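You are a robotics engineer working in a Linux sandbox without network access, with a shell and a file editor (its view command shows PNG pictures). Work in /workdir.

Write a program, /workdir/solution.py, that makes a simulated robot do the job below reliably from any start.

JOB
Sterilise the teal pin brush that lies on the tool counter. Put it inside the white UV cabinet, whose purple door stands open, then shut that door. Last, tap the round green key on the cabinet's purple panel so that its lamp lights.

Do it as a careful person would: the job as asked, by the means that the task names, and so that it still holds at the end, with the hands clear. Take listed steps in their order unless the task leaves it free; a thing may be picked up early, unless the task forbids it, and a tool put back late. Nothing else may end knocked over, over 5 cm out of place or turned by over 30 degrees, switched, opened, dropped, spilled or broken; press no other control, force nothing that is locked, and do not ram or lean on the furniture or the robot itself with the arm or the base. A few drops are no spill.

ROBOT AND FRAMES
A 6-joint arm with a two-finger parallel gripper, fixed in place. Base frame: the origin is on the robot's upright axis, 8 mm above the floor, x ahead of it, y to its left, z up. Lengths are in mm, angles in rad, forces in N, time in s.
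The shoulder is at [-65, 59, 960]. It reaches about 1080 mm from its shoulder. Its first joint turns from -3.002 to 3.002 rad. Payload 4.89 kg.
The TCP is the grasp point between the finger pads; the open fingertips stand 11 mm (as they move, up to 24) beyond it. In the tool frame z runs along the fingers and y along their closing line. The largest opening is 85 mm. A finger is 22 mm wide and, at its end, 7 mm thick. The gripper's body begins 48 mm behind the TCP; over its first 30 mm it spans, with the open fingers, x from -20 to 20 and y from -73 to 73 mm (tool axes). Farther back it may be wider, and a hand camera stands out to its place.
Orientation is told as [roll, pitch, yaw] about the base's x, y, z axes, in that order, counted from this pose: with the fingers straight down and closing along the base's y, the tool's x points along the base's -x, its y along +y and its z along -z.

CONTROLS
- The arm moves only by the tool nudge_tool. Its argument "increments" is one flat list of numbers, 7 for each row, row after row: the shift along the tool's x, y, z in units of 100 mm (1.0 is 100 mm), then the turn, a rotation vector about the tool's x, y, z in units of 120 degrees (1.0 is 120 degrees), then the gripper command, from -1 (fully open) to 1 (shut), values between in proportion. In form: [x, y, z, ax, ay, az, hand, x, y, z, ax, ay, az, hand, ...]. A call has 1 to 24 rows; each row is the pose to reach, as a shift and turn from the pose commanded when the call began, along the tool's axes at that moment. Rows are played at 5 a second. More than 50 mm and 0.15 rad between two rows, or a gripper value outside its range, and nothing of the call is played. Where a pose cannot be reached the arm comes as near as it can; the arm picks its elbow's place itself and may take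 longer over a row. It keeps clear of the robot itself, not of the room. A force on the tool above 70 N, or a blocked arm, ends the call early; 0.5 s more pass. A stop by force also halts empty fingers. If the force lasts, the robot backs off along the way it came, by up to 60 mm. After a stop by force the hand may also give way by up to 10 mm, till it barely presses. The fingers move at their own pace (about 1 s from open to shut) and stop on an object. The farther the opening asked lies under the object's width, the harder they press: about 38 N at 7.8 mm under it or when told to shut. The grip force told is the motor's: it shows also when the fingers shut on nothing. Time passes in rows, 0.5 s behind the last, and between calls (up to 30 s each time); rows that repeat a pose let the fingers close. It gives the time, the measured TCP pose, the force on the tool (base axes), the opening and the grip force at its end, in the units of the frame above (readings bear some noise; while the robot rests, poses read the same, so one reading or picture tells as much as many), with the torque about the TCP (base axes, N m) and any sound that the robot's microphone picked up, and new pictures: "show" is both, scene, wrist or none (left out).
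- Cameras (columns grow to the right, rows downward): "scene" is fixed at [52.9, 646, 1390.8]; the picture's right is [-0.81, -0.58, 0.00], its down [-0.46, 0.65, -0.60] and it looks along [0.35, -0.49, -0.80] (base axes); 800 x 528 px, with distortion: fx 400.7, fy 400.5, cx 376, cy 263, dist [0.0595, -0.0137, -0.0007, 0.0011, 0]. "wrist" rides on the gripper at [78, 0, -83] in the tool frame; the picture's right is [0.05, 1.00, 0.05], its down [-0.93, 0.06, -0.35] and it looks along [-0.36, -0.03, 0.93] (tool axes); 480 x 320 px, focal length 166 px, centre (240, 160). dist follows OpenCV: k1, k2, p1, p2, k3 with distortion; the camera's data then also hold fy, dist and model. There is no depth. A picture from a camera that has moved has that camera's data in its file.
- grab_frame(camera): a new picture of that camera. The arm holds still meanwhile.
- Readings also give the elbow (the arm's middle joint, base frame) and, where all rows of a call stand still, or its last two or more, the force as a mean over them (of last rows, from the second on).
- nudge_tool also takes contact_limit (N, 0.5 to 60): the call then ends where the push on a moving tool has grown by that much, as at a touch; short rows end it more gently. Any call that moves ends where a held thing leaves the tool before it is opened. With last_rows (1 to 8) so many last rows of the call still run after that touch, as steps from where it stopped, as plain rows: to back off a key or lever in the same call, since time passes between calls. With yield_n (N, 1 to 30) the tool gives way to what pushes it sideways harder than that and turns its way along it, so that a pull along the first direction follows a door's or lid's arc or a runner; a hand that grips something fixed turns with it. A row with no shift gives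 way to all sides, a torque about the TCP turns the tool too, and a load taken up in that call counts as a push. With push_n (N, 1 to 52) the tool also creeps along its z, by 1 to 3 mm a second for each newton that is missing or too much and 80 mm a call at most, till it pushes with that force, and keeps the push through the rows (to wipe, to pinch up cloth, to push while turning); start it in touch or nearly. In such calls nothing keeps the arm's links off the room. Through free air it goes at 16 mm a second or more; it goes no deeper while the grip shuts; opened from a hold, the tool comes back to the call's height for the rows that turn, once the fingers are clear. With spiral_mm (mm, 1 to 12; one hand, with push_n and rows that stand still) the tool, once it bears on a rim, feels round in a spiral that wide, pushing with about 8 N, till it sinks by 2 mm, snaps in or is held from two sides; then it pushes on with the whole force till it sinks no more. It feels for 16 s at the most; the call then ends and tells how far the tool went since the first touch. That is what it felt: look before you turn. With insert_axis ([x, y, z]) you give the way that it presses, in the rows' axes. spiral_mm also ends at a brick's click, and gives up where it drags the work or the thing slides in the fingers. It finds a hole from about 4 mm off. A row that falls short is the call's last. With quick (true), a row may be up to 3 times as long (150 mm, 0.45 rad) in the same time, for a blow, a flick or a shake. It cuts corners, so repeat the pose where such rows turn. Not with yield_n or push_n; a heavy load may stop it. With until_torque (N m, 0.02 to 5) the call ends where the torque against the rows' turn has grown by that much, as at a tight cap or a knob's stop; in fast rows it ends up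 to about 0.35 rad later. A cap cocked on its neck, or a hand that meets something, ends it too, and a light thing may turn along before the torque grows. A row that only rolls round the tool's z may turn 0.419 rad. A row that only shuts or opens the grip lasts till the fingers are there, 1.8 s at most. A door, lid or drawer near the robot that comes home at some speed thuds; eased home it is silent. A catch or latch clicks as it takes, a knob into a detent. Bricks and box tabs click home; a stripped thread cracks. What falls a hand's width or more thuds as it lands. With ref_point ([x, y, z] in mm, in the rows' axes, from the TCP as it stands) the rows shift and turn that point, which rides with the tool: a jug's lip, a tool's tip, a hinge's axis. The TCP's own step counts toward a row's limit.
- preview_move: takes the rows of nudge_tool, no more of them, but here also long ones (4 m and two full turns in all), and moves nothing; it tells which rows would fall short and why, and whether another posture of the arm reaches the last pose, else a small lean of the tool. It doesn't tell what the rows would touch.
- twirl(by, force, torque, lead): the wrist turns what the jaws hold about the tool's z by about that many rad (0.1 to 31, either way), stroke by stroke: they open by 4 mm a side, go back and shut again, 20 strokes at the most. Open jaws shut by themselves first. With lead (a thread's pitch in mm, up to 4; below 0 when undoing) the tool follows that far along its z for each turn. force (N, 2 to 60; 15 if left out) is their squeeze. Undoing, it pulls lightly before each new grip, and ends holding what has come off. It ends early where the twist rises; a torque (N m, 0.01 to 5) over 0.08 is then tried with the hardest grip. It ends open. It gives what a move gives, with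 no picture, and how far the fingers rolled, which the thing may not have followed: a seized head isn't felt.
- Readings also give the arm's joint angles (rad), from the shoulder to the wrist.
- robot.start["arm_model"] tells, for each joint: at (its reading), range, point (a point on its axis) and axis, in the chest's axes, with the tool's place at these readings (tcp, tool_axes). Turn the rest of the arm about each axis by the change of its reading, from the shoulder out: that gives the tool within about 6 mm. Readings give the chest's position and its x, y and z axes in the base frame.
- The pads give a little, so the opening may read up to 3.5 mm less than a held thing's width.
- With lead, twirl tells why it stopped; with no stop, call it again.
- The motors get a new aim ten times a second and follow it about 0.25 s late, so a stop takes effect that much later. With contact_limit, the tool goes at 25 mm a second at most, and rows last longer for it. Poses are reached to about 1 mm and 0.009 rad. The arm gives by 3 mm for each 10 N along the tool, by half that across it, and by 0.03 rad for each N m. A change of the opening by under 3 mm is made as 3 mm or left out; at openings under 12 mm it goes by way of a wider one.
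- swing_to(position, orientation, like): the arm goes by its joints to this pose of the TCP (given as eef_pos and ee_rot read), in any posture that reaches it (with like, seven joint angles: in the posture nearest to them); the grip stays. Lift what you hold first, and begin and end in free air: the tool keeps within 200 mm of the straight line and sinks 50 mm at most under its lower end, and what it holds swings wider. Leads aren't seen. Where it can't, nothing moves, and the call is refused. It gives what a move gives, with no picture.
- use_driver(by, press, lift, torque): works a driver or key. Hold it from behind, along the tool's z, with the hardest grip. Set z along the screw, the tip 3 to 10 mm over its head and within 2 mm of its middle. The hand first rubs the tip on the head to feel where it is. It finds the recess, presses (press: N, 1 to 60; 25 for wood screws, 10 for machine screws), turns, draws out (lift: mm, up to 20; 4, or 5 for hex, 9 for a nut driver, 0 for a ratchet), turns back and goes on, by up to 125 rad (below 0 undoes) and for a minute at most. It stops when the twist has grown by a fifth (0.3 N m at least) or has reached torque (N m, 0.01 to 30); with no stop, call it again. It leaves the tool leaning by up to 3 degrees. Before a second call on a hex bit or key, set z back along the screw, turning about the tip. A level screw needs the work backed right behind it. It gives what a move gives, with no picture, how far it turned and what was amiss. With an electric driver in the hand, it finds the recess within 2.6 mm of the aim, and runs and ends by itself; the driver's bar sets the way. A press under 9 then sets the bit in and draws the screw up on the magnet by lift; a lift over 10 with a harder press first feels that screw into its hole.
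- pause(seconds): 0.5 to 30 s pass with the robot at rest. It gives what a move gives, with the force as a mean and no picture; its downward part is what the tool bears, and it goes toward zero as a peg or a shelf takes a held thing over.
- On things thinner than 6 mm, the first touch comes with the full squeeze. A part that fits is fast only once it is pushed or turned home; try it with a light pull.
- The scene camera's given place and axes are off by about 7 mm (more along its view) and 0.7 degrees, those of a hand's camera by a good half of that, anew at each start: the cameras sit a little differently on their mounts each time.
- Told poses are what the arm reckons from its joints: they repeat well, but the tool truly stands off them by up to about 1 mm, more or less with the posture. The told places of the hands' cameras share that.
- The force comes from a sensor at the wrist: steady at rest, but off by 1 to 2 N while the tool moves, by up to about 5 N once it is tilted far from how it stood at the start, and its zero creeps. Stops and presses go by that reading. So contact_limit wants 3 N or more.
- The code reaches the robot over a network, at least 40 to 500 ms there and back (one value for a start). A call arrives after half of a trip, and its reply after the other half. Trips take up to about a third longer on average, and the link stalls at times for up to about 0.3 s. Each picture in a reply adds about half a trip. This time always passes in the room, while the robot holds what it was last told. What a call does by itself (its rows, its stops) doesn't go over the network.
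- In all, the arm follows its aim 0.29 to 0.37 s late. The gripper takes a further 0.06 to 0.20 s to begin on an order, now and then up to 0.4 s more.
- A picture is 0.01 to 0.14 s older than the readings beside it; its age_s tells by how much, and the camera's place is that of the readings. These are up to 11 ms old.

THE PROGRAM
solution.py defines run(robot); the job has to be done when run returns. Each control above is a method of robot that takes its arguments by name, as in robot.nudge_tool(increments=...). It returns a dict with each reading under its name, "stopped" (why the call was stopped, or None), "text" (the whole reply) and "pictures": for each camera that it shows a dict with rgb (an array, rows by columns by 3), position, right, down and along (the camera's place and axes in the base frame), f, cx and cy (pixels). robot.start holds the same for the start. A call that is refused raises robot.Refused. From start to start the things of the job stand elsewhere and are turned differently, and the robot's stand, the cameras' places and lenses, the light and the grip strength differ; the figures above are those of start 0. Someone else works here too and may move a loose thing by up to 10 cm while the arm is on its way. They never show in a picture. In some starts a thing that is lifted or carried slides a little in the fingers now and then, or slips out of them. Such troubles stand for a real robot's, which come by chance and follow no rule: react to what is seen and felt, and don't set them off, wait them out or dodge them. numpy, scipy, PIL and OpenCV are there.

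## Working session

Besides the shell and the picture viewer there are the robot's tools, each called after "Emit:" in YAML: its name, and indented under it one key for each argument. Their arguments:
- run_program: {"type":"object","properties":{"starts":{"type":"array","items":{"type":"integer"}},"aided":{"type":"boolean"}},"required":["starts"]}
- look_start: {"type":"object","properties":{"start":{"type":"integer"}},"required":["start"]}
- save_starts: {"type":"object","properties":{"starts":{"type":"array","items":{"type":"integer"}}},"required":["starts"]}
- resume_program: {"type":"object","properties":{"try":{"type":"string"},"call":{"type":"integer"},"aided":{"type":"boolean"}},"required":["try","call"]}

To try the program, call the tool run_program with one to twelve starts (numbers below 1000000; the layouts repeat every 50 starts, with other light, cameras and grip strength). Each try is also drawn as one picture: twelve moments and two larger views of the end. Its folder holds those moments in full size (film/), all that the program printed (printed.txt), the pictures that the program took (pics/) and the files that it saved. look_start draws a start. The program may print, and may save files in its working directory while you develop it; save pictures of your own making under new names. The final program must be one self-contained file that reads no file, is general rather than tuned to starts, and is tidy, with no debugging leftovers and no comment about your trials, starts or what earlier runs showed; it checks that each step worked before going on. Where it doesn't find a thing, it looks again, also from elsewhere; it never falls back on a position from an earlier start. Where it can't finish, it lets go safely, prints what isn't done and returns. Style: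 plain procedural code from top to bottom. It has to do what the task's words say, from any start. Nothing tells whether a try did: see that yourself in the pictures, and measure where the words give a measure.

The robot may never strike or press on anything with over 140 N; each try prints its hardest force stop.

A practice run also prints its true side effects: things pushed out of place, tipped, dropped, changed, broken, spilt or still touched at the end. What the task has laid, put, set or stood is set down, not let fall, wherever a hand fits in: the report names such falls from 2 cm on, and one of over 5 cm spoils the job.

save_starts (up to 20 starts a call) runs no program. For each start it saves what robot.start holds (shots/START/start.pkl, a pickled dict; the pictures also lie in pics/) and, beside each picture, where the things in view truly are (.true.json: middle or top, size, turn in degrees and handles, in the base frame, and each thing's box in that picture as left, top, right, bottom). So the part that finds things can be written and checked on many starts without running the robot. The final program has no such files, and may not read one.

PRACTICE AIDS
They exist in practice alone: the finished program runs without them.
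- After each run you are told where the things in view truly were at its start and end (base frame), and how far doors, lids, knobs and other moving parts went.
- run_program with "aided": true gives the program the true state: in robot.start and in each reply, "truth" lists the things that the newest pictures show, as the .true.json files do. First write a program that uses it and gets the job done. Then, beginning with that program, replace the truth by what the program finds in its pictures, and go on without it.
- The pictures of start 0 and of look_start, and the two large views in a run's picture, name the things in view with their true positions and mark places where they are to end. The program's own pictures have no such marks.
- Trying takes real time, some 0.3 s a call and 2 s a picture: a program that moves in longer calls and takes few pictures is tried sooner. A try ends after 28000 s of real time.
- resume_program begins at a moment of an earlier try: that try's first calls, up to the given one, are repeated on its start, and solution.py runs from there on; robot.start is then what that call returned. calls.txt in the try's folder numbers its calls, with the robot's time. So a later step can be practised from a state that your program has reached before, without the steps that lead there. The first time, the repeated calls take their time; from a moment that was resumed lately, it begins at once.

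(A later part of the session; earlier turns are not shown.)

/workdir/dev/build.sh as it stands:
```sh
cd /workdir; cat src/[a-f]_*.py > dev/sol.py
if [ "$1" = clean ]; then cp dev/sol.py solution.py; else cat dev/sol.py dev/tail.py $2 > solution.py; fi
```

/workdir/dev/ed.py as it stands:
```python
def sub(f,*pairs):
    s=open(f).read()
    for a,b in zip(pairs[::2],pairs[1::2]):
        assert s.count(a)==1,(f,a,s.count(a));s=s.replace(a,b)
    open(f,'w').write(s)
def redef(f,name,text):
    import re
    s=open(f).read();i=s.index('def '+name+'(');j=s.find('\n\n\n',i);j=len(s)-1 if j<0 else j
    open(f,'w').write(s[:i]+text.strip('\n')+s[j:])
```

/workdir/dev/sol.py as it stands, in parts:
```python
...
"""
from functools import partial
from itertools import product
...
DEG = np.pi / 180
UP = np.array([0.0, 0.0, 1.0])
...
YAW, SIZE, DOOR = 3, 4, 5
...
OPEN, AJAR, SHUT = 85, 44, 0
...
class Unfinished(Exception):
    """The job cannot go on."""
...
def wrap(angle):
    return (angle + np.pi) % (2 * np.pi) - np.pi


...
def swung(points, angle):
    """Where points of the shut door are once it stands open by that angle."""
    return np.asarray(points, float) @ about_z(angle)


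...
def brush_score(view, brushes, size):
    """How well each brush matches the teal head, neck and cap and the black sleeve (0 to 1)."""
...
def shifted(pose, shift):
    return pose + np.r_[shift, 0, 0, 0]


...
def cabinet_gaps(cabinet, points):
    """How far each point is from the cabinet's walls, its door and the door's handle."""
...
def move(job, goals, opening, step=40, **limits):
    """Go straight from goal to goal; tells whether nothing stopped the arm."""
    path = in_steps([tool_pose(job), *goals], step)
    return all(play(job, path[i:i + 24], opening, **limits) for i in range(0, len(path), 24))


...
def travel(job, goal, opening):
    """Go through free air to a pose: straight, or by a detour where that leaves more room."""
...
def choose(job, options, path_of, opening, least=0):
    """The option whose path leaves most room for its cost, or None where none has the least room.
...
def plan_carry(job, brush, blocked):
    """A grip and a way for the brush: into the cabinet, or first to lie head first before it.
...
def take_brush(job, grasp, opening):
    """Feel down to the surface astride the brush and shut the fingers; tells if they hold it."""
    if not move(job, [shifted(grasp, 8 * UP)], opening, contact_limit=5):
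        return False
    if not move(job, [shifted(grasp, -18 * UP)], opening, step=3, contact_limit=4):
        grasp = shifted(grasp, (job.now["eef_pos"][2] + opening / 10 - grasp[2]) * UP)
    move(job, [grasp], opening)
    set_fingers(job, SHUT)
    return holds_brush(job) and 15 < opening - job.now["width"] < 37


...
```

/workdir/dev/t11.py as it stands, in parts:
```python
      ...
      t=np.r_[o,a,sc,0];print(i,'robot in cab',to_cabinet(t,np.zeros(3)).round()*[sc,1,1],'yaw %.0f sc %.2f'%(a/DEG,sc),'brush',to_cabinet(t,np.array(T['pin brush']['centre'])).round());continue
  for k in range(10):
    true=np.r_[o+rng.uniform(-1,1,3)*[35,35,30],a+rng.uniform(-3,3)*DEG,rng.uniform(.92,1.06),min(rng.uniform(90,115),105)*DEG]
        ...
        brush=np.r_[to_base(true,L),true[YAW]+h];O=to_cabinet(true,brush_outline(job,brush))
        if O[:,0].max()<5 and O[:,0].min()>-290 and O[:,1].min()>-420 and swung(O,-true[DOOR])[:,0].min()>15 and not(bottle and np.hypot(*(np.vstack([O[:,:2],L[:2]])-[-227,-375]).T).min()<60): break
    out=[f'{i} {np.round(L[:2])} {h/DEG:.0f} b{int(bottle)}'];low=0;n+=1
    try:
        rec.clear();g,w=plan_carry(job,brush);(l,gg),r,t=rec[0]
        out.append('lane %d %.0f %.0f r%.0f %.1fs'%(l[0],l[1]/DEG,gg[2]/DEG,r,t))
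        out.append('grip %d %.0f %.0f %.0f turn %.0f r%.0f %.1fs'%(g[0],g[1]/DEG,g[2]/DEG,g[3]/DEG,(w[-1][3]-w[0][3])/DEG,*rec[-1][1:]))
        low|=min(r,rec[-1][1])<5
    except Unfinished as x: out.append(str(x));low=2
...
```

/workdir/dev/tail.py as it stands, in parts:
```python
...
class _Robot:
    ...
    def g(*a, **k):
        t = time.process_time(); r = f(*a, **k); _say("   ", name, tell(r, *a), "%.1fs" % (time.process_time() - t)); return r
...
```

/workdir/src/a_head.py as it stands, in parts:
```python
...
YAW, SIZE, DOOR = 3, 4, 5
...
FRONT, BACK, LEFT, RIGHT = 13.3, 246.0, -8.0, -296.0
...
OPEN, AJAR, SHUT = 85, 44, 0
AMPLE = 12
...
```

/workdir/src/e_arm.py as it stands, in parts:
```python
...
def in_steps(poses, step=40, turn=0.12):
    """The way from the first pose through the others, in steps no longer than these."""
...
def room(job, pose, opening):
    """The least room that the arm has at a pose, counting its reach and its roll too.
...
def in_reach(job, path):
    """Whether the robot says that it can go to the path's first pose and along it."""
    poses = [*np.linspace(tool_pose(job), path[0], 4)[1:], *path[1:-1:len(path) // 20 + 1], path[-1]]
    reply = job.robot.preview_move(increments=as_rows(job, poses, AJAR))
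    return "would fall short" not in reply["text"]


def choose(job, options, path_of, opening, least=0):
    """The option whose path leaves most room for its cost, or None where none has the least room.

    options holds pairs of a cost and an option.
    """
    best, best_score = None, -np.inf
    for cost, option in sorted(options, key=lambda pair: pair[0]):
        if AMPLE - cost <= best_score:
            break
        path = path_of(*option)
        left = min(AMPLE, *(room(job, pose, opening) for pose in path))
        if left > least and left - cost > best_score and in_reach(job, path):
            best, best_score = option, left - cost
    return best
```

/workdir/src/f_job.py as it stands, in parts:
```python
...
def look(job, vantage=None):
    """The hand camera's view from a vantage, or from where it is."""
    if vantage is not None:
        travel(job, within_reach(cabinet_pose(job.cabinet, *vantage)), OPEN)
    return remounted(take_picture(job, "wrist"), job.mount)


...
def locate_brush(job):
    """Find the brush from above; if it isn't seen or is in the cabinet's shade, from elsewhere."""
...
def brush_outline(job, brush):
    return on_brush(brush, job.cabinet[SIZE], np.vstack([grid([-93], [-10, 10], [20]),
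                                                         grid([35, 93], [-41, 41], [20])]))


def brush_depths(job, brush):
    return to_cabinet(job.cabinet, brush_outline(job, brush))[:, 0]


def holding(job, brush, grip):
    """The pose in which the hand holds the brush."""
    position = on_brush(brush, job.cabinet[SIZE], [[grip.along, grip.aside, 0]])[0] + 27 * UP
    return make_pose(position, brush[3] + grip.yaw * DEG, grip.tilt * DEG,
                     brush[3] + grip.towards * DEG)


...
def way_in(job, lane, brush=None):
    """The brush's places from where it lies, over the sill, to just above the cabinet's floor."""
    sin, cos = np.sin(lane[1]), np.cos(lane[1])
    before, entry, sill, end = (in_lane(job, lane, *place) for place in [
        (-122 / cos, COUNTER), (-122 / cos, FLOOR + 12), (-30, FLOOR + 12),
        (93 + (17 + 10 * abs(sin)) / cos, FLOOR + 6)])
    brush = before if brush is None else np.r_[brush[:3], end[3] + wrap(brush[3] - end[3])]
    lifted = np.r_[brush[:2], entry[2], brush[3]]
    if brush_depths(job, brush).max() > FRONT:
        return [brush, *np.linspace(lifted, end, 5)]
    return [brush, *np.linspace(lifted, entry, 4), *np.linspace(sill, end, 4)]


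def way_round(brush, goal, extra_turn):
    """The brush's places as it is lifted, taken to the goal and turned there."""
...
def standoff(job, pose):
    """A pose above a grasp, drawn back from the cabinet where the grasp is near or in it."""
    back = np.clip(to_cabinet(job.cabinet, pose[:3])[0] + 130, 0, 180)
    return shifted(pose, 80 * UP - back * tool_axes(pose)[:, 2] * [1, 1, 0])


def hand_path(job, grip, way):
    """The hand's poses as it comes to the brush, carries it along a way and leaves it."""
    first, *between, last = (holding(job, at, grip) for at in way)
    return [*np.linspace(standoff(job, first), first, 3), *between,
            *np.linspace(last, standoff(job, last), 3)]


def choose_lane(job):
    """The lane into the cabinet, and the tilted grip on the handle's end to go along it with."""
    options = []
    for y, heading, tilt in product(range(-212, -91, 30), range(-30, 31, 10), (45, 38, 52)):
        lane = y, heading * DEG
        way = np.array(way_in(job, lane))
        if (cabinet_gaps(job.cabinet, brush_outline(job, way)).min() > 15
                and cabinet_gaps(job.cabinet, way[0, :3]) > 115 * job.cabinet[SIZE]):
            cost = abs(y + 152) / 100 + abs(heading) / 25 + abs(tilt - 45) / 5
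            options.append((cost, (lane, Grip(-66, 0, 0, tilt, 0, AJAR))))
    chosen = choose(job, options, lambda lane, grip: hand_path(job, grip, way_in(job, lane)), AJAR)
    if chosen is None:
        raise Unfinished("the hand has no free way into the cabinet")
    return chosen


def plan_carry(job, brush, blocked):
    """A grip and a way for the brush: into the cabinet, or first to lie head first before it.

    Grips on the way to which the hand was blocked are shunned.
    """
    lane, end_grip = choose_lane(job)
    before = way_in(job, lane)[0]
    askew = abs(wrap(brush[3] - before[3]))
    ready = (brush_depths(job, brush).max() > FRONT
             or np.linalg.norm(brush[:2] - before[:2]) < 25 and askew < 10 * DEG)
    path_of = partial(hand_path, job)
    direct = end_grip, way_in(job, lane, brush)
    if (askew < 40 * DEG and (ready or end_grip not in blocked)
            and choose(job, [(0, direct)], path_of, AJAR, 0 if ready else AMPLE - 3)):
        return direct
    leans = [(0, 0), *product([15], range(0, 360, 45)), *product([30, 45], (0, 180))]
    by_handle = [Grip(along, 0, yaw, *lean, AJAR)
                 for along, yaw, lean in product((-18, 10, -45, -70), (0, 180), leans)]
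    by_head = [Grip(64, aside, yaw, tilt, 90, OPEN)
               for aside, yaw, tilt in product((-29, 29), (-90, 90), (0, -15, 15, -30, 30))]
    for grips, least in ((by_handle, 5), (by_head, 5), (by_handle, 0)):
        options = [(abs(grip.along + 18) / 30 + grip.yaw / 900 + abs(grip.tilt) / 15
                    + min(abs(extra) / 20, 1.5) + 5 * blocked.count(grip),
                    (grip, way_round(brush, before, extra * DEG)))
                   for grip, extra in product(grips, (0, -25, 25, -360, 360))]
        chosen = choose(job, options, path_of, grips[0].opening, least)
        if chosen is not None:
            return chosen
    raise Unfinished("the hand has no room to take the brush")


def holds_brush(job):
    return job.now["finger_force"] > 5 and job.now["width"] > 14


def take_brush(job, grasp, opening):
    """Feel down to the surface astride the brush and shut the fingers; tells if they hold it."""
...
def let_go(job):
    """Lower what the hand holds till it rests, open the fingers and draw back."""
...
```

```bash
cd /workdir && python3 - <<'EOF'
import sys; sys.path.insert(0,'dev')
from ed import *
f='src/f_job.py'
sub(f,'''    if not move(job, [shifted(grasp, -18 * UP)], opening, step=3, contact_limit=4):
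        grasp = shifted(grasp, (job.now["eef_pos"][2] + opening / 10 - grasp[2]) * UP)
''','''    clearance = 4.5 if opening == AJAR else 12  # the fingers reach farther as they shut
    if not move(job, [shifted(grasp, -(10 + clearance) * UP)], opening, step=3, contact_limit=4):
        grasp = shifted(grasp, (job.now["eef_pos"][2] + clearance - grasp[2]) * UP)
''')
sub('src/a_head.py','from functools','from collections import namedtuple\nfrom functools')
open('src/a_head.py','a').write('''
# A grip on the brush: its place there, the tool's yaw, tilt and way of tilt against the brush's
# heading (in degrees), and the opening to come with.
Grip = namedtuple("Grip", "along aside yaw tilt towards opening")
''')
for t in('dev/t11.py','dev/t4.py'):
    sub(t,'plan_carry(job,brush)','plan_carry(job,brush,[])','gg[2]/DEG','gg.tilt','g[0],g[1]/DEG,g[2]/DEG,g[3]/DEG','g[0],g[2],g[3],g[4]')
sub('dev/t11.py','''and not(bottle and''','''and (int(sys.argv[1])<100 or min(5-O[:,0].max(),swung(O,-true[DOOR])[:,0].min()-15)<12) and not(bottle and''','low|=min(r,rec[-1][1])<5','low|=min(r,rec[-1][1])<5 or g[0]>50','range(10)','range(5)')
EOF
sh dev/build.sh; sed -n 50,70p dev/sol.py; python3 dev/t11.py 0 & python3 dev/t11.py 100 > /tmp/o100; wait; cut -d'|' -f1-3 /tmp/o100
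```

```text
# Vantages for the hand camera in the cabinet's frame: the TCP, its yaw and its tilt.
FROM_AFAR = [-210, -220, 345], 0, 18 * DEG
OVERVIEW = [-130, -220, 345], 0, 10 * DEG
FROM_RIGHT = [-160, -300, 330], 75 * DEG, 15 * DEG
FROM_LEFT = [-150, -170, 320], -75 * DEG, 15 * DEG
FROM_FRONT = [-110, -200, 230], -15 * DEG, 45 * DEG
INTO_CABINET = [-70, -150, 130], 0, 25 * DEG

# A grip on the brush: its place there, the tool's yaw, tilt and way of tilt against the brush's
# heading (in degrees), and the opening to come with.
Grip = namedtuple("Grip", "along aside yaw tilt towards opening")


class Unfinished(Exception):
    """The job cannot go on."""


# ---------------------------------------------------------------- frames

def wrap(angle):
11 [-102. -125.] -46 b1 | lane -122 0 45 r11 0.1s | grip -18 0 0 0 turn 46 r13 0.0s | [235.   0.] r12 | [0.42 0.26 0.  ] r4
29 [-148. -150.] -58 b1 | the hand has no free way into the cabinet | [235.   0.] r12 | [0.52 0.   0.52] r9
30 [-152. -228.] -97 b1 | lane -122 -10 38 r2 0.3s | grip -18 180 0 0 turn 87 r10 0.2s | [235.   0.] r12 | [0.87 0.79 0.  ] r12
180 1
2 [ -92. -100.] 155 b1 | lane -122 0 45 r3 0.2s | grip 10 0 0 0 turn -155 r13 0.1s 
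3 [-176.  -65.] 14 b1 | lane -152 -10 45 r11 0.1s | grip -66 0 45 0 turn -24 r11 0.0s 
5 [-104. -215.] 11 b1 | lane -152 -10 38 r3 0.2s | grip 10 0 0 0 turn -21 r12 0.0s 
10 [ -98. -157.] 5 b1 | lane -152 -10 38 r3 0.2s | grip -18 0 0 0 turn -15 r13 0.0s 
12 [-113.  -90.] 23 b0 | the hand has no free way into the cabinet | [235.   0.] r12 
15 [-90. -42.] 171 b0 | lane -152 0 45 r13 0.0s | grip 64 -90 0 90 turn -146 r13 0.2s 
17 [ -99. -248.] -43 b1 | lane -122 0 45 r4 0.2s | grip -18 0 15 180 turn 43 r12 0.1s 
20 [-93. -51.] -168 b0 | lane -152 0 45 r13 0.0s | grip 10 0 15 225 turn -192 r4 5.1s 
21 [-191.  -44.] -23 b0 | lane -152 0 45 r13 0.0s | grip 64 90 0 90 turn -2 r12 0.1s 
25 [-140.  -39.] -18 b0 | lane -152 0 45 r13 0.0s | grip 64 90 0 90 turn -7 r13 0.1s 
26 [ -68. -143.] -75 b1 | lane -122 0 45 r12 0.0s | grip -18 0 0 0 turn 75 r13 0.0s 
28 [-103.  -28.] 178 b0 | lane -152 0 45 r13 0.0s | grip 64 -90 0 90 turn -153 r13 0.2s 
29 [-143.  -98.] 131 b0 | the hand has no free way into the cabinet | [235.   0.] r12 
29 [ -50. -112.] 88 b0 | the hand has no free way into the cabinet | [235.   0.] r12 
29 [-100. -131.] 17 b0 | lane -152 -10 38 r4 0.1s | grip -18 0 0 0 turn -27 r13 0.0s 
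29 [ -89. -191.] -149 b0 | lane -152 -10 38 r3 0.1s | grip 10 0 0 0 turn 139 r12 0.1s 
30 [-153.  -53.] -16 b0 | lane -152 0 45 r13 0.0s | grip 64 90 15 90 turn -9 r13 0.3s 
32 [-126.  -34.] 167 b0 | the hand has no room to take the brush | [235.   0.] r12 
180 4
```

```bash
cd /workdir && python3 - <<'EOF'
import sys; sys.path.insert(0,'dev')
from ed import *
f='src/f_job.py'
redef(f,'choose_lane','''
def choose_lane(job):
    """The lane into the cabinet, and the tilted grip on the handle's end to go along it with.

    Where the arm is cramped, it is enough that this grip has room from the sill on.
    """
    options = []
    for y, heading, tilt in product(range(-212, -91, 30), range(-30, 31, 10), (45, 41, 37)):
        lane = y, heading * DEG
        way = np.array(way_in(job, lane))
        if (cabinet_gaps(job.cabinet, brush_outline(job, way)).min() > 15
                and cabinet_gaps(job.cabinet, way[0, :3]) > 115 * job.cabinet[SIZE]):
            cost = abs(y + 152) / 100 + abs(heading) / 25 + abs(tilt - 45) / 5
            options.append((cost, (lane, Grip(-66, 0, 0, tilt, 0, AJAR))))
    for first, least in ((0, 5), (AT_SILL, 0)):
        chosen = choose(job, options, lambda lane, grip:
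                        hand_path(job, grip, way_in(job, lane)[first:]), AJAR, least)
        if chosen is not None:
            return chosen
    raise Unfinished("the hand has no free way into the cabinet")
''')
redef(f,'plan_carry','''
def plan_carry(job, brush, blocked):
    """A grip and a way for the brush: right in, or else to the lane's start or on to the sill.

    Grips on the way to which the hand was blocked are shunned.
    """
    lane, end_grip = choose_lane(job)
    before, inward = way_in(job, lane)[0], way_in(job, lane, brush)
    askew = abs(wrap(brush[3] - before[3]))
    lined_up = np.linalg.norm(brush[:2] - before[:2]) < 25 and askew < 10 * DEG
    partly_in = brush_depths(job, brush).max() > FRONT
    path_of = partial(hand_path, job)
    least = 0 if lined_up or partly_in else AMPLE - 3 + 5 * blocked.count(end_grip)
    if askew < 40 * DEG and choose(job, [(0, (end_grip, inward))], path_of, AJAR, least):
        return end_grip, inward
    if lined_up:
        ways = [(0, inward[:AT_SILL + 1])]
    else:
        ways = [(min(abs(extra) / 20, 1.5), way_round(brush, before, extra * DEG))
                for extra in (0, -25, 25, -360, 360)]
    leans = [(0, 0), *product([15], range(0, 360, 45)), *product([30, 45], (0, 180))]
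    by_handle = [Grip(along, 0, yaw, *lean, AJAR)
                 for along, yaw, lean in product((-18, 10, -45, -70), (0, 180), leans)]
    by_head = [Grip(64, aside, yaw, tilt, 90, OPEN)
               for aside, yaw, tilt in product((-29, 29), (-90, 90), (0, -15, 15, -30, 30))]
    for grips, least in ((by_handle, 5), (by_head, 0), (by_handle, 0)):
        options = [(cost + abs(grip.along + 18) / 30 + abs(grip.yaw) / 900 + abs(grip.tilt) / 15
                    + 5 * blocked.count(grip), (grip, way))
                   for grip, (cost, way) in product(grips, ways)]
        chosen = choose(job, options, path_of, grips[0].opening, least)
        if chosen is not None:
            return chosen
    raise Unfinished("the hand has no room to take the brush")
''')
sub(f,'*np.linspace(lifted, entry, 4), *np','*np.linspace(lifted, entry, AT_SILL - 1), *np')
open('src/a_head.py','a').write('''
# The place along the brush's way in at which its head has just crossed the sill.
AT_SILL = 5
''')
EOF
sh dev/build.sh; python3 dev/t11.py 0 & python3 dev/t11.py 100 > /tmp/o100; wait; cut -d'|' -f1-3 /tmp/o100
```

```text
11 [-102. -125.] -46 b1 | lane -122 0 45 r11 0.1s | grip -18 0 0 0 turn 46 r13 0.0s | [235.   0.] r12 | [0.42 0.26 0.  ] r4Traceback (most recent call last):
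  File "/workdir/dev/t11.py", line 30, in <module>
    rec.clear();g,w=plan_carry(job,brush,[]);(l,gg),r,t=rec[0]
                                             ^^^^^^
TypeError: cannot unpack non-iterable NoneType object
Traceback (most recent call last):
  File "/workdir/dev/t11.py", line 30, in <module>
    rec.clear();g,w=plan_carry(job,brush,[]);(l,gg),r,t=rec[0]
                                             ^^^^^^
TypeError: cannot unpack non-iterable NoneType object
```

```bash
cd /workdir && sed -i 's/(l,gg),r,t=rec\[0\]/(l,gg),r,t=rec[0] if rec[0][0] else rec[1];out.append("" if rec[0][0] else "SILL");low=rec[0][0] is None/' dev/t11.py dev/t4.py; python3 dev/t11.py 0 & python3 dev/t11.py 100 > /tmp/o100; wait; cut -d'|' -f1-4 /tmp/o100
```

```text
11 [-102. -125.] -46 b1 |  | lane -122 0 45 r11 0.1s | grip -18 0 0 0 turn 46 r13 0.0s | [235.   0.] r12 | [0.42 0.26 0.  ] r4
29 [-148. -150.] -58 b1 | SILL | lane -152 -10 45 r20 0.0s | grip -18 0 0 0 turn 48 r13 0.0s | [235.   0.] r12 | [0.52 0.   0.52] r9
30 [-152. -228.] -97 b1 |  | lane -122 -10 37 r0 0.3s | grip -18 180 0 0 turn 87 r10 0.2s | [235.   0.] r12 | [0.87 0.79 0.  ] r12
180 0
2 [ -92. -100.] 155 b1 | SILL | lane -122 0 45 r3 0.1s | grip 10 0 0 0 turn -155 r13 0.1s 
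3 [-176.  -65.] 14 b1 |  | lane -152 -10 45 r11 0.1s | grip -66 0 45 0 turn -24 r11 0.0s 
5 [-104. -215.] 11 b1 | SILL | lane -152 -10 37 r1 0.1s | grip 10 0 0 0 turn -21 r12 0.0s 
10 [ -98. -157.] 5 b1 |  | lane -152 -10 37 r1 0.2s | grip -18 0 0 0 turn -15 r13 0.0s 
12 [-113.  -90.] 23 b0 | SILL | lane -152 0 45 r16 0.0s | grip -18 0 0 0 turn -23 r13 0.0s 
15 [-90. -42.] 171 b0 |  | lane -152 0 45 r13 0.0s | grip 64 -90 0 90 turn -146 r13 0.2s 
17 [ -99. -248.] -43 b1 |  | lane -152 -10 37 r5 0.2s | grip -18 0 15 180 turn 33 r12 0.0s 
20 [-93. -51.] -168 b0 |  | lane -152 0 45 r13 0.0s | grip 64 90 0 90 turn 143 r-21 1.0s 
21 [-191.  -44.] -23 b0 |  | lane -152 0 45 r13 0.0s | grip 64 90 0 90 turn -2 r12 0.1s 
25 [-140.  -39.] -18 b0 |  | lane -152 0 45 r13 0.0s | grip 64 90 0 90 turn -7 r13 0.1s 
26 [ -68. -143.] -75 b1 |  | lane -122 0 45 r12 0.0s | grip -18 0 0 0 turn 75 r13 0.0s 
28 [-103.  -28.] 178 b0 |  | lane -152 0 45 r13 0.0s | grip 64 -90 0 90 turn -153 r13 0.2s 
29 [-143.  -98.] 131 b0 | SILL | lane -122 0 41 r16 0.1s | grip -18 180 0 0 turn -131 r13 0.0s 
29 [ -50. -112.] 88 b0 | SILL | lane -152 0 37 r4 0.1s | grip -18 0 30 0 turn -88 r13 3.1s 
30 [-153.  -53.] -16 b0 |  | lane -152 0 45 r13 0.0s | grip 64 90 15 90 turn -9 r13 0.2s 
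32 [-126.  -34.] 167 b0 |  | lane -152 0 45 r13 0.0s | grip 64 -90 0 90 turn -142 r4 1.0s 
180 0
```

```bash
cd /workdir && python3 - <<'EOF'
import sys; sys.path.insert(0,'dev')
from ed import *
sub('src/e_arm.py','''        path = path_of(*option)
        left = min(AMPLE, *(room(job, pose, opening) for pose in path))
        if left > least and left - cost > best_score and in_reach(job, path):
            best, best_score = option, left - cost
''','''        poses = path_of(*option)
        path = [poses[0], *in_steps(poses, 20, 0.2)]
        needed = max(least, best_score + cost)
        if all(room(job, pose, opening) > needed for pose in path) and in_reach(job, path):
            best = option
            best_score = min(AMPLE, *(room(job, pose, opening) for pose in path)) - cost
''')
EOF
sh dev/build.sh; python3 dev/t11.py 1 & python3 dev/t11.py 100 > /tmp/o100; wait; cut -d'|' -f1-4 /tmp/o100;  python3 dev/t4.py | cut -d'|' -f1-6 | sed 's/chk [^|]*//' | grep -v "lane -152 0 45 r1[23].*grip -18 0 0 0.*r13.*235.   0.] r12"
```

```text
8 [-141. -314.] -24 b1 | SILL | lane -152 -10 41 r5 0.1s | grip 10 0 15 180 turn 14 r13 0.1s | [235.   0.] r12 | [0.73 0.79 0.  ] r13
11 [-100.  -47.] -164 b0 |  | lane -152 0 45 r13 0.0s | grip 64 90 0 90 turn 189 r4 0.8s | [235.   0.] r12 | [0.73 0.   0.52] r25
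12 [-155. -285.] -141 b0 | SILL | lane -152 0 45 r21 0.0s | grip -18 0 0 0 turn 141 r13 0.1s | [235.   0.] r12 | [0.73 0.26 0.  ] r26
12 [-230. -216.] 68 b0 | SILL | lane -152 0 45 r17 0.0s | grip -18 0 0 0 turn -68 r13 0.0s | [235.   0.] r12 | [0.73 0.26 0.  ] r25
25 [-147.  -51.] -177 b0 |  | lane -152 0 45 r13 0.0s | grip 64 -90 0 90 turn -183 r3 0.7s | [235.   0.] r12 | [0.73 0.   0.  ] r12
29 [-118. -295.] 138 b0 | SILL | lane -152 0 45 r13 0.0s | grip -18 180 0 0 turn -138 r13 0.0s | [235.   0.] r12 | [0.52 0.26 0.  ] r14
29 [-150. -137.] 91 b0 | SILL | lane -122 0 45 r21 0.0s | grip -18 0 0 0 turn -91 r13 0.0s | [235.   0.] r12 | [0.52 0.   0.52] r16
29 [-207. -320.] -82 b0 | SILL | lane -152 0 45 r15 0.0s | grip -18 0 0 0 turn 82 r13 0.0s | [235.   0.] r12 | [0.52 0.   0.52] r15
180 0
2 [ -92. -100.] 155 b1 | SILL | lane -122 0 45 r3 0.1s | grip 10 0 0 0 turn -155 r13 0.1s 
3 [-176.  -65.] 14 b1 |  | lane -152 -10 45 r11 0.1s | grip -66 0 45 0 turn -24 r11 0.0s 
5 [-104. -215.] 11 b1 | SILL | lane -152 -10 41 r3 0.1s | grip 10 0 0 0 turn -21 r12 0.0s 
12 [-113.  -90.] 23 b0 | SILL | lane -152 0 45 r16 0.0s | grip -18 0 0 0 turn -23 r13 0.0s 
15 [-90. -42.] 171 b0 |  | lane -152 0 45 r13 0.0s | grip 64 -90 0 90 turn -146 r13 0.2s 
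17 [ -99. -248.] -43 b1 | SILL | lane -152 -10 45 r4 0.1s | grip -18 0 15 180 turn 33 r12 0.1s 
20 [-93. -51.] -168 b0 |  | lane -152 0 45 r13 0.0s | grip 64 90 0 90 turn 193 r1 0.8s 
21 [-191.  -44.] -23 b0 |  | lane -152 0 45 r13 0.0s | grip 64 90 0 90 turn -2 r12 0.1s 
25 [-140.  -39.] -18 b0 |  | lane -152 0 45 r13 0.0s | grip 64 90 0 90 turn -7 r13 0.1s 
26 [ -68. -143.] -75 b1 |  | lane -122 0 45 r12 0.1s | grip -18 0 0 0 turn 75 r13 0.0s 
28 [-103.  -28.] 178 b0 |  | lane -152 0 45 r13 0.0s | grip 64 -90 0 90 turn -153 r13 0.2s 
29 [-143.  -98.] 131 b0 | SILL | lane -122 0 41 r16 0.1s | grip -18 180 0 0 turn -131 r13 0.0s 
29 [ -50. -112.] 88 b0 | SILL | lane -182 -10 41 r6 0.1s | grip -18 0 30 0 turn -73 r13 2.1s 
30 [-153.  -53.] -16 b0 |  | lane -152 0 45 r13 0.0s | grip 64 90 15 90 turn -9 r13 0.2s 
32 [-126.  -34.] 167 b0 |  | lane -152 0 45 r13 0.0s | grip 64 -90 0 90 turn -142 r4 0.7s 
180 0
0 |  | lane -152 0 45 r11 0.1s | grip -66 0 45 0 turn 14 r11 0.0s | [235.   0.] r12 | [0.73 0.26 0.  ] r23 
4 |  | lane -152 0 45 r13 0.0s | grip -66 0 45 0 turn -37 r13 0.0s | [235.   0.] r12 | [0.73 0.26 0.  ] r28 
6 |  | lane -152 0 45 r13 0.0s | grip -18 180 0 0 turn -166 r13 0.0s | [235.   0.] r12 | [0.73 0.26 0.  ] r25 
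9 |  | lane -152 0 45 r13 0.0s | grip -18 0 15 180 turn 146 r13 0.1s | [235.   0.] r12 | [0.73 0.26 0.  ] r24 
12 |  | lane -122 -10 45 r13 0.0s | grip -18 0 0 0 turn -78 r13 0.0s | [235.   0.] r12 | [0.73 0.26 0.  ] r24 
13 |  | lane -152 0 45 r13 0.0s | grip 10 0 0 0 turn -109 r13 0.0s | [235.   0.] r12 | [0.73 0.26 0.  ] r24 
15 |  | lane -152 0 45 r10 0.2s | grip 10 0 0 0 turn 161 r13 0.1s | [235.   0.] r12 | [0.73 0.26 0.  ] r23 
23 |  | lane -152 0 45 r11 0.1s | grip -18 180 0 0 turn -160 r13 0.0s | [235.   0.] r12 | [0.73 0.26 0.  ] r23 
25 |  | lane -152 0 45 r13 0.0s | grip -18 180 0 0 turn 57 r13 0.0s | [235.   0.] r12 | [0.73 0.26 0.  ] r25 
27 |  | lane -152 0 45 r11 0.1s | grip -18 180 0 0 turn 108 r13 0.0s | [235.   0.] r12 | [0.73 0.26 0.  ] r23 
29 |  | lane -152 -10 41 r13 0.1s | grip -18 0 0 0 turn 35 r13 0.0s | [235.   0.] r12 | [ 1.05 -0.52 -1.05] r10 
30 |  | lane -152 0 45 r13 0.0s | grip -66 0 45 0 turn 34 r14 0.0s | [235.   0.] r12 | [0.73 0.26 0.  ] r26 
31 |  | lane -152 0 45 r13 0.0s | grip -66 0 45 0 turn -6 r13 0.0s | [235.   0.] r12 | [0.73 0.26 0.  ] r24 
32 |  | lane -152 0 45 r13 0.0s | grip -66 0 45 0 turn -33 r13 0.0s | [235.   0.] r12 | [0.73 0.26 0.  ] r24 
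```

```bash
cd /workdir && cat > dev/force.py <<'EOF'
_ch = choose
def choose(job, options, path_of, opening, least=0):
    a, b = options[0][1][:2]
    if isinstance(b, Grip) and least == 5: return None
    if isinstance(a, Grip):
        if len(options) == 1 and brush_depths(job, b[0]).max() < FRONT: return None
        if len(options) > 200: return None
    return _ch(job, options, path_of, opening, least)
EOF
sh dev/build.sh dev dev/force.py
```

```text
(no output)
```

Emit:
run_program:
  starts: [59,62,25,17]
  aided: true

```text
start 59: the program ran to its end; ended at 501 s after 242 calls; force stops 0; side effects: none; picture: runs/014_start59/film.png
truly, at the start (base frame, mm): pin brush middle [230.0, 588.0, 853.0], turned -50.0 degrees; uv cabinet top [191.0, 783.0, 847.0], turned 6.0 degrees; uv cabinet door middle [75.0, 508.0, 934.0], turned to 93.1 degrees (shut 0.0, open 105.0); uv cabinet start button middle [387.0, 694.0, 895.0], slid to -0.0 (shut 0.0, open 4.0); uv cabinet middle [232.0, 797.0, 933.0], turned 6.0 degrees
truly, at the end (base frame, mm): pin brush middle [211.0, 566.0, 853.0], turned 72.0 degrees; uv cabinet top [191.0, 783.0, 847.0], turned 6.0 degrees; uv cabinet door middle [75.0, 508.0, 934.0], turned to 93.1 degrees (shut 0.0, open 105.0); uv cabinet start button middle [387.0, 694.0, 895.0], slid to -0.0 (shut 0.0, open 4.0); uv cabinet middle [232.0, 797.0, 933.0], turned 6.0 degrees; coarse comb middle [-45.0, 525.0, 840.0], turned -113.0 degrees; ultrasonic bath button middle [-83.0, 651.0, 889.0], slid to -0.0 (shut 0.0, open 4.0)
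truly, parts that move: uv cabinet door turns from 0 (shut) to 105 (open) degrees: 93.1 at the start, 93.1 to 93.1 on the way, 93.1 at the end; uv cabinet start button slides from 0 (shut) to 4 (open) mm: -0 at the start, -0 to -0 on the way, -0 at the end; ultrasonic bath button slides from 0 (shut) to 4 (open) mm: -0 at the start, -0 to -0 on the way, -0 at the end; bowl cupboard door turns from 0 (shut) to 105 (open) degrees: 0 at the start, 0 to 0 on the way, 0 at the end
Not done: put the brush inside, shut the door, light the lamp (the brush could not be brought in).

start 62: the program ran to its end; ended at 482 s after 239 calls; force stops 0; side effects: the hand isn't clear of uv cabinet door; picture: runs/014_start62/film.png
truly, at the start (base frame, mm): pin brush middle [382.0, -240.0, 860.0], turned 21.0 degrees; uv cabinet top [624.0, -379.0, 855.0], turned -137.0 degrees; uv cabinet door middle [576.0, -70.0, 943.0], turned to 105.0 degrees (shut 0.0, open 105.0); uv cabinet start button middle [412.0, -425.0, 902.0], slid to -0.0 (shut 0.0, open 4.0); uv cabinet middle [599.0, -415.0, 942.0], turned -137.0 degrees; coarse comb middle [599.0, -55.0, 848.0], turned 52.0 degrees; ultrasonic bath button middle [765.0, -108.0, 897.0], slid to -0.0 (shut 0.0, open 4.0); detangling conditioner bottle middle [717.0, 38.0, 950.0], turned 146.0 degrees
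truly, at the end (base frame, mm): pin brush middle [473.0, -216.0, 860.0], turned -23.0 degrees; uv cabinet top [624.0, -379.0, 855.0], turned -137.0 degrees; uv cabinet door middle [576.0, -70.0, 943.0], turned to 105.0 degrees (shut 0.0, open 105.0); uv cabinet start button middle [412.0, -425.0, 902.0], slid to -0.0 (shut 0.0, open 4.0); coarse comb middle [599.0, -55.0, 848.0], turned 52.0 degrees; ultrasonic bath button middle [765.0, -108.0, 897.0], slid to -0.0 (shut 0.0, open 4.0); uv cabinet middle [599.0, -415.0, 942.0], turned -137.0 degrees; detangling conditioner bottle middle [717.0, 38.0, 950.0], turned 146.0 degrees; ultrasonic bath middle [874.0, -112.0, 917.0], turned -137.0 degrees; face comb middle [773.0, 157.0, 848.0], turned 90.0 degrees; ultrasonic bath plug middle [962.0, -363.0, 969.0], turned -137.0 degrees
truly, parts that move: uv cabinet door turns from 0 (shut) to 105 (open) degrees: 105 at the start, 105 to 105 on the way, 105 at the end; uv cabinet start button slides from 0 (shut) to 4 (open) mm: -0 at the start, -0 to -0 on the way, -0 at the end; ultrasonic bath button slides from 0 (shut) to 4 (open) mm: -0 at the start, -0 to -0 on the way, -0 at the end; bowl cupboard door turns from 0 (shut) to 105 (open) degrees: 0 at the start, 0 to 0 on the way, 0 at the end
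Not done: put the brush inside, shut the door, light the lamp (the brush could not be brought in).

start 25: the program ran to its end; ended at 480 s after 241 calls; force stops 0; side effects: none; picture: runs/014_start25/film.png
truly, at the start (base frame, mm): pin brush middle [586.0, -48.0, 878.0], turned -98.0 degrees; uv cabinet top [776.0, -290.0, 872.0], turned -131.0 degrees; uv cabinet door middle [684.0, 10.0, 961.0], turned to 100.1 degrees (shut 0.0, open 105.0); uv cabinet start button middle [567.0, -360.0, 921.0], slid to -0.0 (shut 0.0, open 4.0); coarse comb middle [768.0, 98.0, 866.0], turned 76.0 degrees; ear cleaner bottle middle [839.0, 81.0, 908.0], turned 122.0 degrees; face comb middle [833.0, 281.0, 866.0], turned 55.0 degrees
truly, at the end (base frame, mm): pin brush middle [608.0, -142.0, 878.0], turned -65.0 degrees; uv cabinet top [776.0, -290.0, 872.0], turned -131.0 degrees; uv cabinet door middle [684.0, 10.0, 961.0], turned to 100.1 degrees (shut 0.0, open 105.0); uv cabinet start button middle [567.0, -360.0, 921.0], slid to -0.0 (shut 0.0, open 4.0); uv cabinet middle [754.0, -329.0, 960.0], turned -131.0 degrees; ultrasonic bath button middle [889.0, 0.0, 915.0], slid to -0.0 (shut 0.0, open 4.0); coarse comb middle [768.0, 98.0, 866.0], turned 76.0 degrees; ear cleaner bottle middle [839.0, 81.0, 908.0], turned 122.0 degrees
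truly, parts that move: uv cabinet door turns from 0 (shut) to 105 (open) degrees: 100.1 at the start, 100.1 to 100.1 on the way, 100.1 at the end; uv cabinet start button slides from 0 (shut) to 4 (open) mm: -0 at the start, -0 to -0 on the way, -0 at the end; bowl cupboard door turns from 0 (shut) to 105 (open) degrees: 0 at the start, 0 to 0 on the way, 0 at the end; ultrasonic bath button slides from 0 (shut) to 4 (open) mm: -0 at the start, -0 to -0 on the way, -0 at the end
Not done: put the brush inside, shut the door, light the lamp (the brush could not be brought in).

start 17: the program ran to its end; ended at 364 s after 209 calls; force stops 0; side effects: none; picture: runs/014_start17/film.png
truly, at the start (base frame, mm): pin brush middle [489.0, -45.0, 914.0], turned -131.0 degrees; uv cabinet top [769.0, -273.0, 908.0], turned -139.0 degrees; uv cabinet door middle [727.0, 59.0, 1003.0], turned to 105.0 degrees (shut 0.0, open 105.0); uv cabinet start button middle [541.0, -316.0, 960.0], slid to -0.0 (shut 0.0, open 4.0); uv cabinet middle [741.0, -311.0, 1001.0], turned -139.0 degrees
truly, at the end (base frame, mm): pin brush middle [615.0, -97.0, 914.0], turned -73.0 degrees; uv cabinet top [769.0, -273.0, 908.0], turned -139.0 degrees; uv cabinet door middle [727.0, 59.0, 1003.0], turned to 105.0 degrees (shut 0.0, open 105.0); uv cabinet start button middle [541.0, -316.0, 960.0], slid to -0.0 (shut 0.0, open 4.0); uv cabinet middle [741.0, -311.0, 1001.0], turned -139.0 degrees; coarse comb middle [728.0, 144.0, 901.0], turned 55.0 degrees; ultrasonic bath button middle [927.0, 13.0, 953.0], slid to -0.0 (shut 0.0, open 4.0)
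truly, parts that move: uv cabinet door turns from 0 (shut) to 105 (open) degrees: 105 at the start, 105 to 105 on the way, 105 at the end; uv cabinet start button slides from 0 (shut) to 4 (open) mm: -0 at the start, -0 to -0 on the way, -0 at the end; ultrasonic bath button slides from 0 (shut) to 4 (open) mm: -0 at the start, -0 to -0 on the way, -0 at the end
Not done: put the brush inside, shut the door, light the lamp (the brush could not be brought in).
```

```bash
cd /workdir && for s in 59 17; do grep -v "PIC\|preview\|fit_cab\|look>travel" runs/014_start$s/tell.txt | sed -n 9,40p | cut -c1-130; echo; done
```

```text
    find_brush [ -88.5 -173.    -4.4] h -147 score 0.82 0.1s
    choose [[-152.0, 0.0], [-66, 0, 0, 45, 0, 44]] room 16 0.0s
    choose [[64, -29, 90, 15, 90, 85]] room 13 0.4s
21 t36 put_brush_inside>travel [-157.9 -184.7  109.7] miss 1 F0 w 85.3 
22 t39 put_brush_inside [-158.3 -183.6   66.1] miss 1 F1 w 85.3 
24 t42 put_brush_inside>take_brush [-158.1 -183.7   33.2] miss 0 F1 w 85.3 
25 t45 put_brush_inside>take_brush [-157.8 -183.9   12.9] miss 11 F1 w 85.3 STOP stopped in row 9: the force on the tool changed b
26 t46 put_brush_inside>take_brush [-157.6 -184.    26.1] miss 1 F1 w 85.3 
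27 t49 take_brush>set_fingers [-157.7 -183.9   26.2] miss 0 F2 w 52.6 
28 t58 put_brush_inside [ -63.1 -205.    40.9] miss 7 F0 w 52.6 STOP stopped in row 24: the force on the tool changed by as much a
29 t59 put_brush_inside>let_go [ -63.1 -205.2   41. ] miss 35 F1 w 52.6 STOP stopped in row 3: the force on the tool changed by as
30 t62 let_go>set_fingers [ -63.1 -205.2   41. ] miss 0 F1 w 85.3 
31 t64 put_brush_inside>let_go [ -70.4 -222.   125.9] miss 1 F1 w 85.3 
    find_brush [-109.7 -156.2   -4.4] h -25 score 0.87 0.1s
    choose [[-152.0, 0.0], [-66, 0, 0, 45, 0, 44]] room 16 0.0s
    choose [[64, -29, -90, 15, 90, 85]] room 13 0.2s
38 t75 put_brush_inside>travel [ -70.6 -225.7  109.2] miss 1 F1 w 85.3 
39 t77 put_brush_inside [ -67.3 -217.9   67.3] miss 1 F1 w 85.3 
41 t80 put_brush_inside>take_brush [ -63.6 -208.6   32.6] miss 1 F1 w 85.3 
42 t83 put_brush_inside>take_brush [ -63.9 -209.8   12.7] miss 11 F1 w 85.3 STOP stopped in row 8: the force on the tool changed b
43 t84 put_brush_inside>take_brush [ -63.6 -208.8   25.5] miss 0 F1 w 85.3 
44 t88 take_brush>set_fingers [ -63.5 -208.4   25.6] miss 0 F1 w 51.8 
45 t90 put_brush_inside [ -63.4 -205.6   32.9] miss 1 F1 w 51.8 
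46 t92 put_brush_inside>let_go [ -63.3 -205.6   26.3] miss 29 F1 w 51.8 STOP stopped in row 6: the force on the tool changed by as
47 t94 let_go>set_fingers [ -63.3 -205.9   26.2] miss 0 F1 w 85.0 
48 t97 put_brush_inside>let_go [ -71.1 -222.   111.1] miss 0 F1 w 85.0 
    find_brush [-108.8 -152.8   -4.4] h -25 score 0.89 0.1s
    choose [[-152.0, 0.0], [-66, 0, 0, 45, 0, 44]] room 16 0.0s
    choose [[64, -29, -90, 15, 90, 85]] room 13 0.2s
54 t108 put_brush_inside>travel [ -71.4 -221.8  109.1] miss 1 F1 w 85.0 
55 t111 put_brush_inside [ -66.9 -214.7   66.9] miss 0 F1 w 85.0 
57 t114 put_brush_inside>take_brush [ -63.  -205.5   32.9] miss 0 F1 w 85.0 

    find_brush [-228.  -213.2   -4.4] h -84 score 0.66 0.1s
    choose [[-152.0, 0.0], [-66, 0, 0, 45, 0, 44]] room 27 0.0s
    choose [[64, -29, 90, 0, 90, 85]] room 13 0.1s
20 t25 put_brush_inside>travel [-250.7 -278.9  101.9] miss 1 F0 w 85.2 
21 t27 put_brush_inside [-250.2 -280.2   62.2] miss 0 F0 w 85.2 
23 t29 put_brush_inside>take_brush [-249.7 -279.4   30.1] miss 1 F1 w 85.2 
24 t32 put_brush_inside>take_brush [-249.8 -279.4    7.4] miss 7 F1 w 85.2 STOP stopped in row 10: the force on the tool changed b
25 t33 put_brush_inside>take_brush [-250.5 -280.7   19.1] miss 1 F0 w 85.2 
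26 t36 take_brush>set_fingers [-250.5 -280.7   19.3] miss 0 F1 w 56.9 
27 t45 put_brush_inside [ -62.3 -205.1   26.1] miss 1 F2 w 56.9 
28 t47 put_brush_inside>let_go [ -62.5 -204.9   19.5] miss 28 F0 w 56.9 STOP stopped in row 5: the force on the tool changed by as
29 t49 let_go>set_fingers [ -62.5 -204.8   19.5] miss 0 F0 w 85.2 
30 t51 put_brush_inside>let_go [ -62.7 -204.7   98.7] miss 0 F1 w 85.2 
    find_brush [-109.2 -154.1   -4.4] h -22 score 0.90 0.1s
    choose [[-152.0, 0.0], [-66, 0, 0, 45, 0, 44]] room 27 0.0s
    choose [[64, -29, -90, 0, 90, 85]] room 13 0.1s
35 t58 put_brush_inside>travel [ -60.8 -204.1  101.7] miss 1 F1 w 85.2 
36 t60 put_brush_inside [ -61.2 -205.1   62.6] miss 1 F1 w 85.2 
38 t62 put_brush_inside>take_brush [ -60.7 -205.2   30.3] miss 0 F0 w 85.2 
39 t65 put_brush_inside>take_brush [ -60.9 -205.     7.3] miss 7 F0 w 85.2 STOP stopped in row 10: the force on the tool changed b
40 t66 put_brush_inside>take_brush [ -61.3 -205.8   19.1] miss 1 F1 w 85.2 
41 t68 take_brush>set_fingers [ -61.3 -205.7   19.5] miss 0 F1 w 55.9 
42 t70 put_brush_inside [ -63.1 -205.1   26.2] miss 0 F1 w 55.9 
43 t72 put_brush_inside>let_go [ -63.1 -204.9   19.4] miss 28 F1 w 55.9 STOP stopped in row 5: the force on the tool changed by as
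44 t74 let_go>set_fingers [ -63.1 -204.9   19.4] miss 0 F1 w 85.2 
45 t76 put_brush_inside>let_go [ -63.  -204.8   99.1] miss 1 F1 w 85.2 
    find_brush [-107.1 -151.8   -4.4] h -24 score 0.91 0.1s
    choose [[-152.0, 0.0], [-66, 0, 0, 45, 0, 44]] room 27 0.0s
    choose [[64, -29, -90, 0, 90, 85]] room 13 0.1s
50 t84 put_brush_inside>travel [ -60.6 -203.6  101.5] miss 1 F1 w 85.2 
51 t87 put_brush_inside [ -60.8 -204.5   62.5] miss 0 F0 w 85.2 
    find_brush [-145.6 -183.3   -4.4] h -26 score 0.90 0.1s
```

```bash
cd /workdir; grep -v "PIC\|preview\|fit_cab\|look>travel" runs/014_start62/tell.txt | tail -14 | cut -c1-130; grep -c . runs/014_start62/tell.txt; ls runs/014_start62/film
```

```text
223 t450 put_brush_inside>let_go [-71.  -82.5 107.9] miss 1 F1 w 84.8 
    find_brush [-108.9 -152.4   -4.4] h 25 score 0.95 0.0s
    choose [[-152.0, 0.0], [-66, 0, 0, 45, 0, 44]] room 15 0.0s
    choose [[64, 29, 90, -15, 90, 85]] room 13 0.2s
229 t460 put_brush_inside>travel [-70.8 -81.5 110.2] miss 1 F2 w 84.8 
230 t463 put_brush_inside [-67.8 -90.8  66.7] miss 1 F1 w 84.8 
232 t466 put_brush_inside>take_brush [-63.6 -98.6  33.1] miss 0 F1 w 84.8 
233 t469 put_brush_inside>take_brush [-63.7 -98.3   9.5] miss 8 F3 w 84.8 STOP stopped in row 10: the force on the tool changed by
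234 t470 put_brush_inside>take_brush [-63.5 -99.3  22.2] miss 1 F2 w 84.8 
235 t473 take_brush>set_fingers [-63.6 -99.2  22.6] miss 0 F2 w 52.8 
236 t475 put_brush_inside [-63.3 -98.6  30. ] miss 0 F1 w 52.8 
237 t477 put_brush_inside>let_go [-63.2 -98.5  22.5] miss 28 F2 w 52.8 STOP stopped in row 6: the force on the tool changed by as 
238 t480 let_go>set_fingers [-63.3 -98.5  22.5] miss 0 F1 w 85.2 
239 t482 put_brush_inside>let_go [-70.7 -81.6 107.9] miss 0 F1 w 85.2 
301
00_0s.png
01_16s.png
02_42s.png
03_69s.png
04_93s.png
05_121s.png
06_164s.png
07_208s.png
08_261s.png
09_325s.png
10_406s.png
11_482s.png
```

View /workdir/runs/014_start62/film.png

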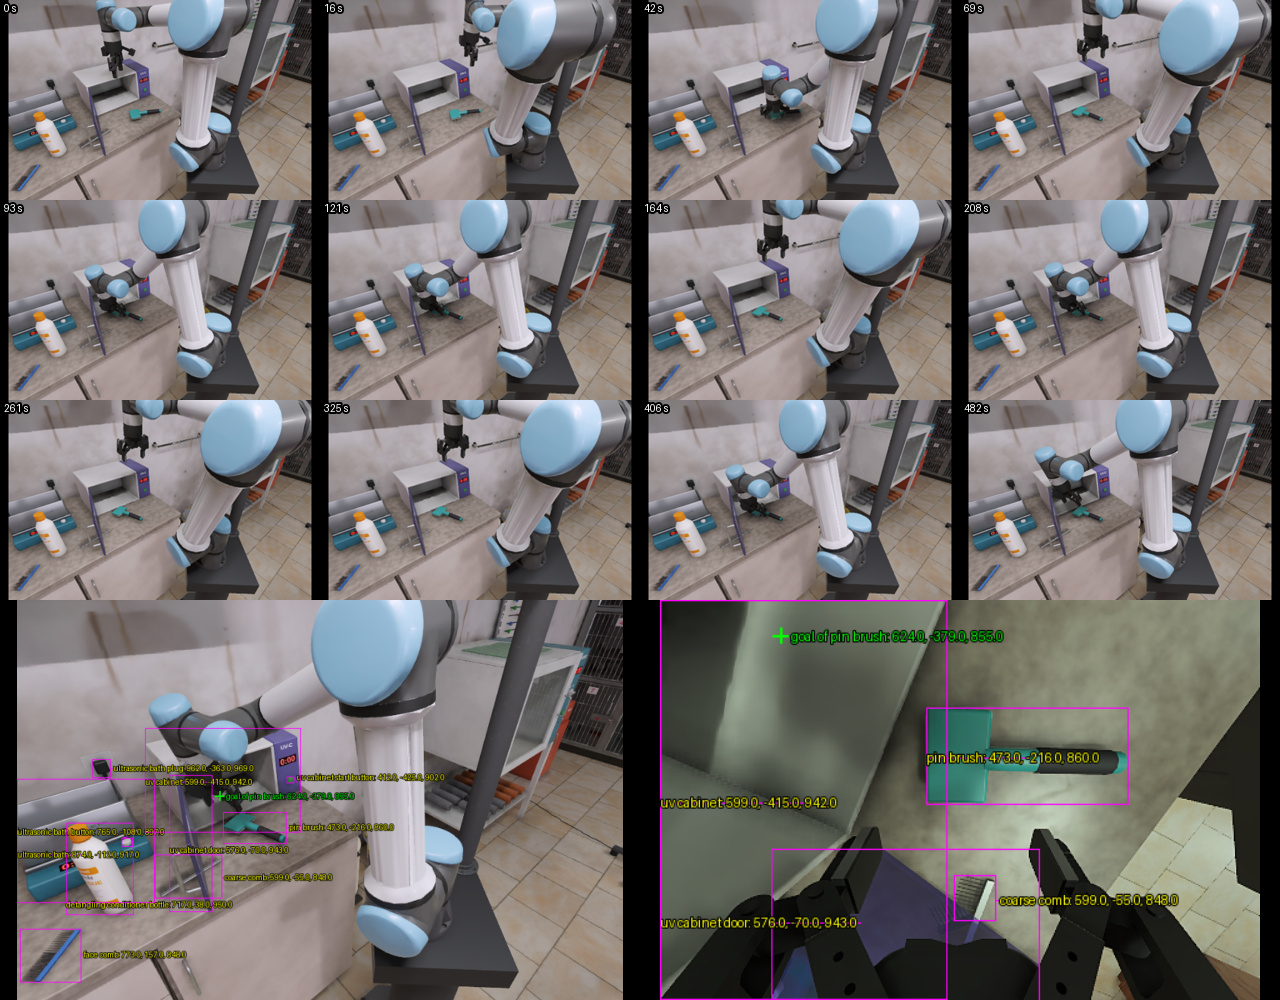

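```bash
cd /workdir && python3 - <<'EOF'
import sys; sys.path.insert(0,'dev')
from ed import *
f='src/f_job.py'
sub(f,'< 25 and askew < 10 * DEG','< 25 and askew < 30 * DEG')
redef(f,'put_brush_inside','''
def carry_brush(job, brush, blocked):
    """Take the brush, if it still lies there when the hand comes, and set it down further on."""
    grip, way = plan_carry(job, brush, blocked)
    grasp = holding(job, brush, grip)
    above = standoff(job, grasp)
    if not (travel(job, above, grip.opening)
            and move(job, [(above + grasp) / 2], grip.opening, contact_limit=5)):
        blocked.append(grip)
        return
    if brush_score(look(job), brush, job.cabinet[SIZE]) < 0.5:
        return
    if take_brush(job, grasp, grip.opening):
        felt = (job.now["eef_pos"][2] - grasp[2]) * UP
        move(job, [shifted(holding(job, at, grip), felt) for at in way[1:]], SHUT, step=20,
             contact_limit=7)
    let_go(job)


def put_brush_inside(job):
    """Carry the brush till it is seen to lie wholly inside, wherever it slips or is moved to."""
    blocked = []
    brush = locate_brush(job)
    for _ in range(16):
        carry_brush(job, brush, blocked)
        brush = locate_brush(job)
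        if brush_depths(job, brush).min() > FRONT + 7:
            return
    raise Unfinished("the brush could not be brought in")
''')
EOF
cat > dev/force.py <<'EOF'
_ch = choose
def choose(job, options, path_of, opening, least=0):
    a, b = options[0][1][:2]
    if isinstance(b, Grip) and least == 5: return None
    if isinstance(a, Grip):
        if len(options) == 1 and brush_depths(job, b[0]).max() < FRONT: return None
        if len(options) > 200 and least == 5: return None
    return _ch(job, options, path_of, opening, least)
EOF
sh dev/build.sh dev dev/force.py
```

```text
(no output)
```

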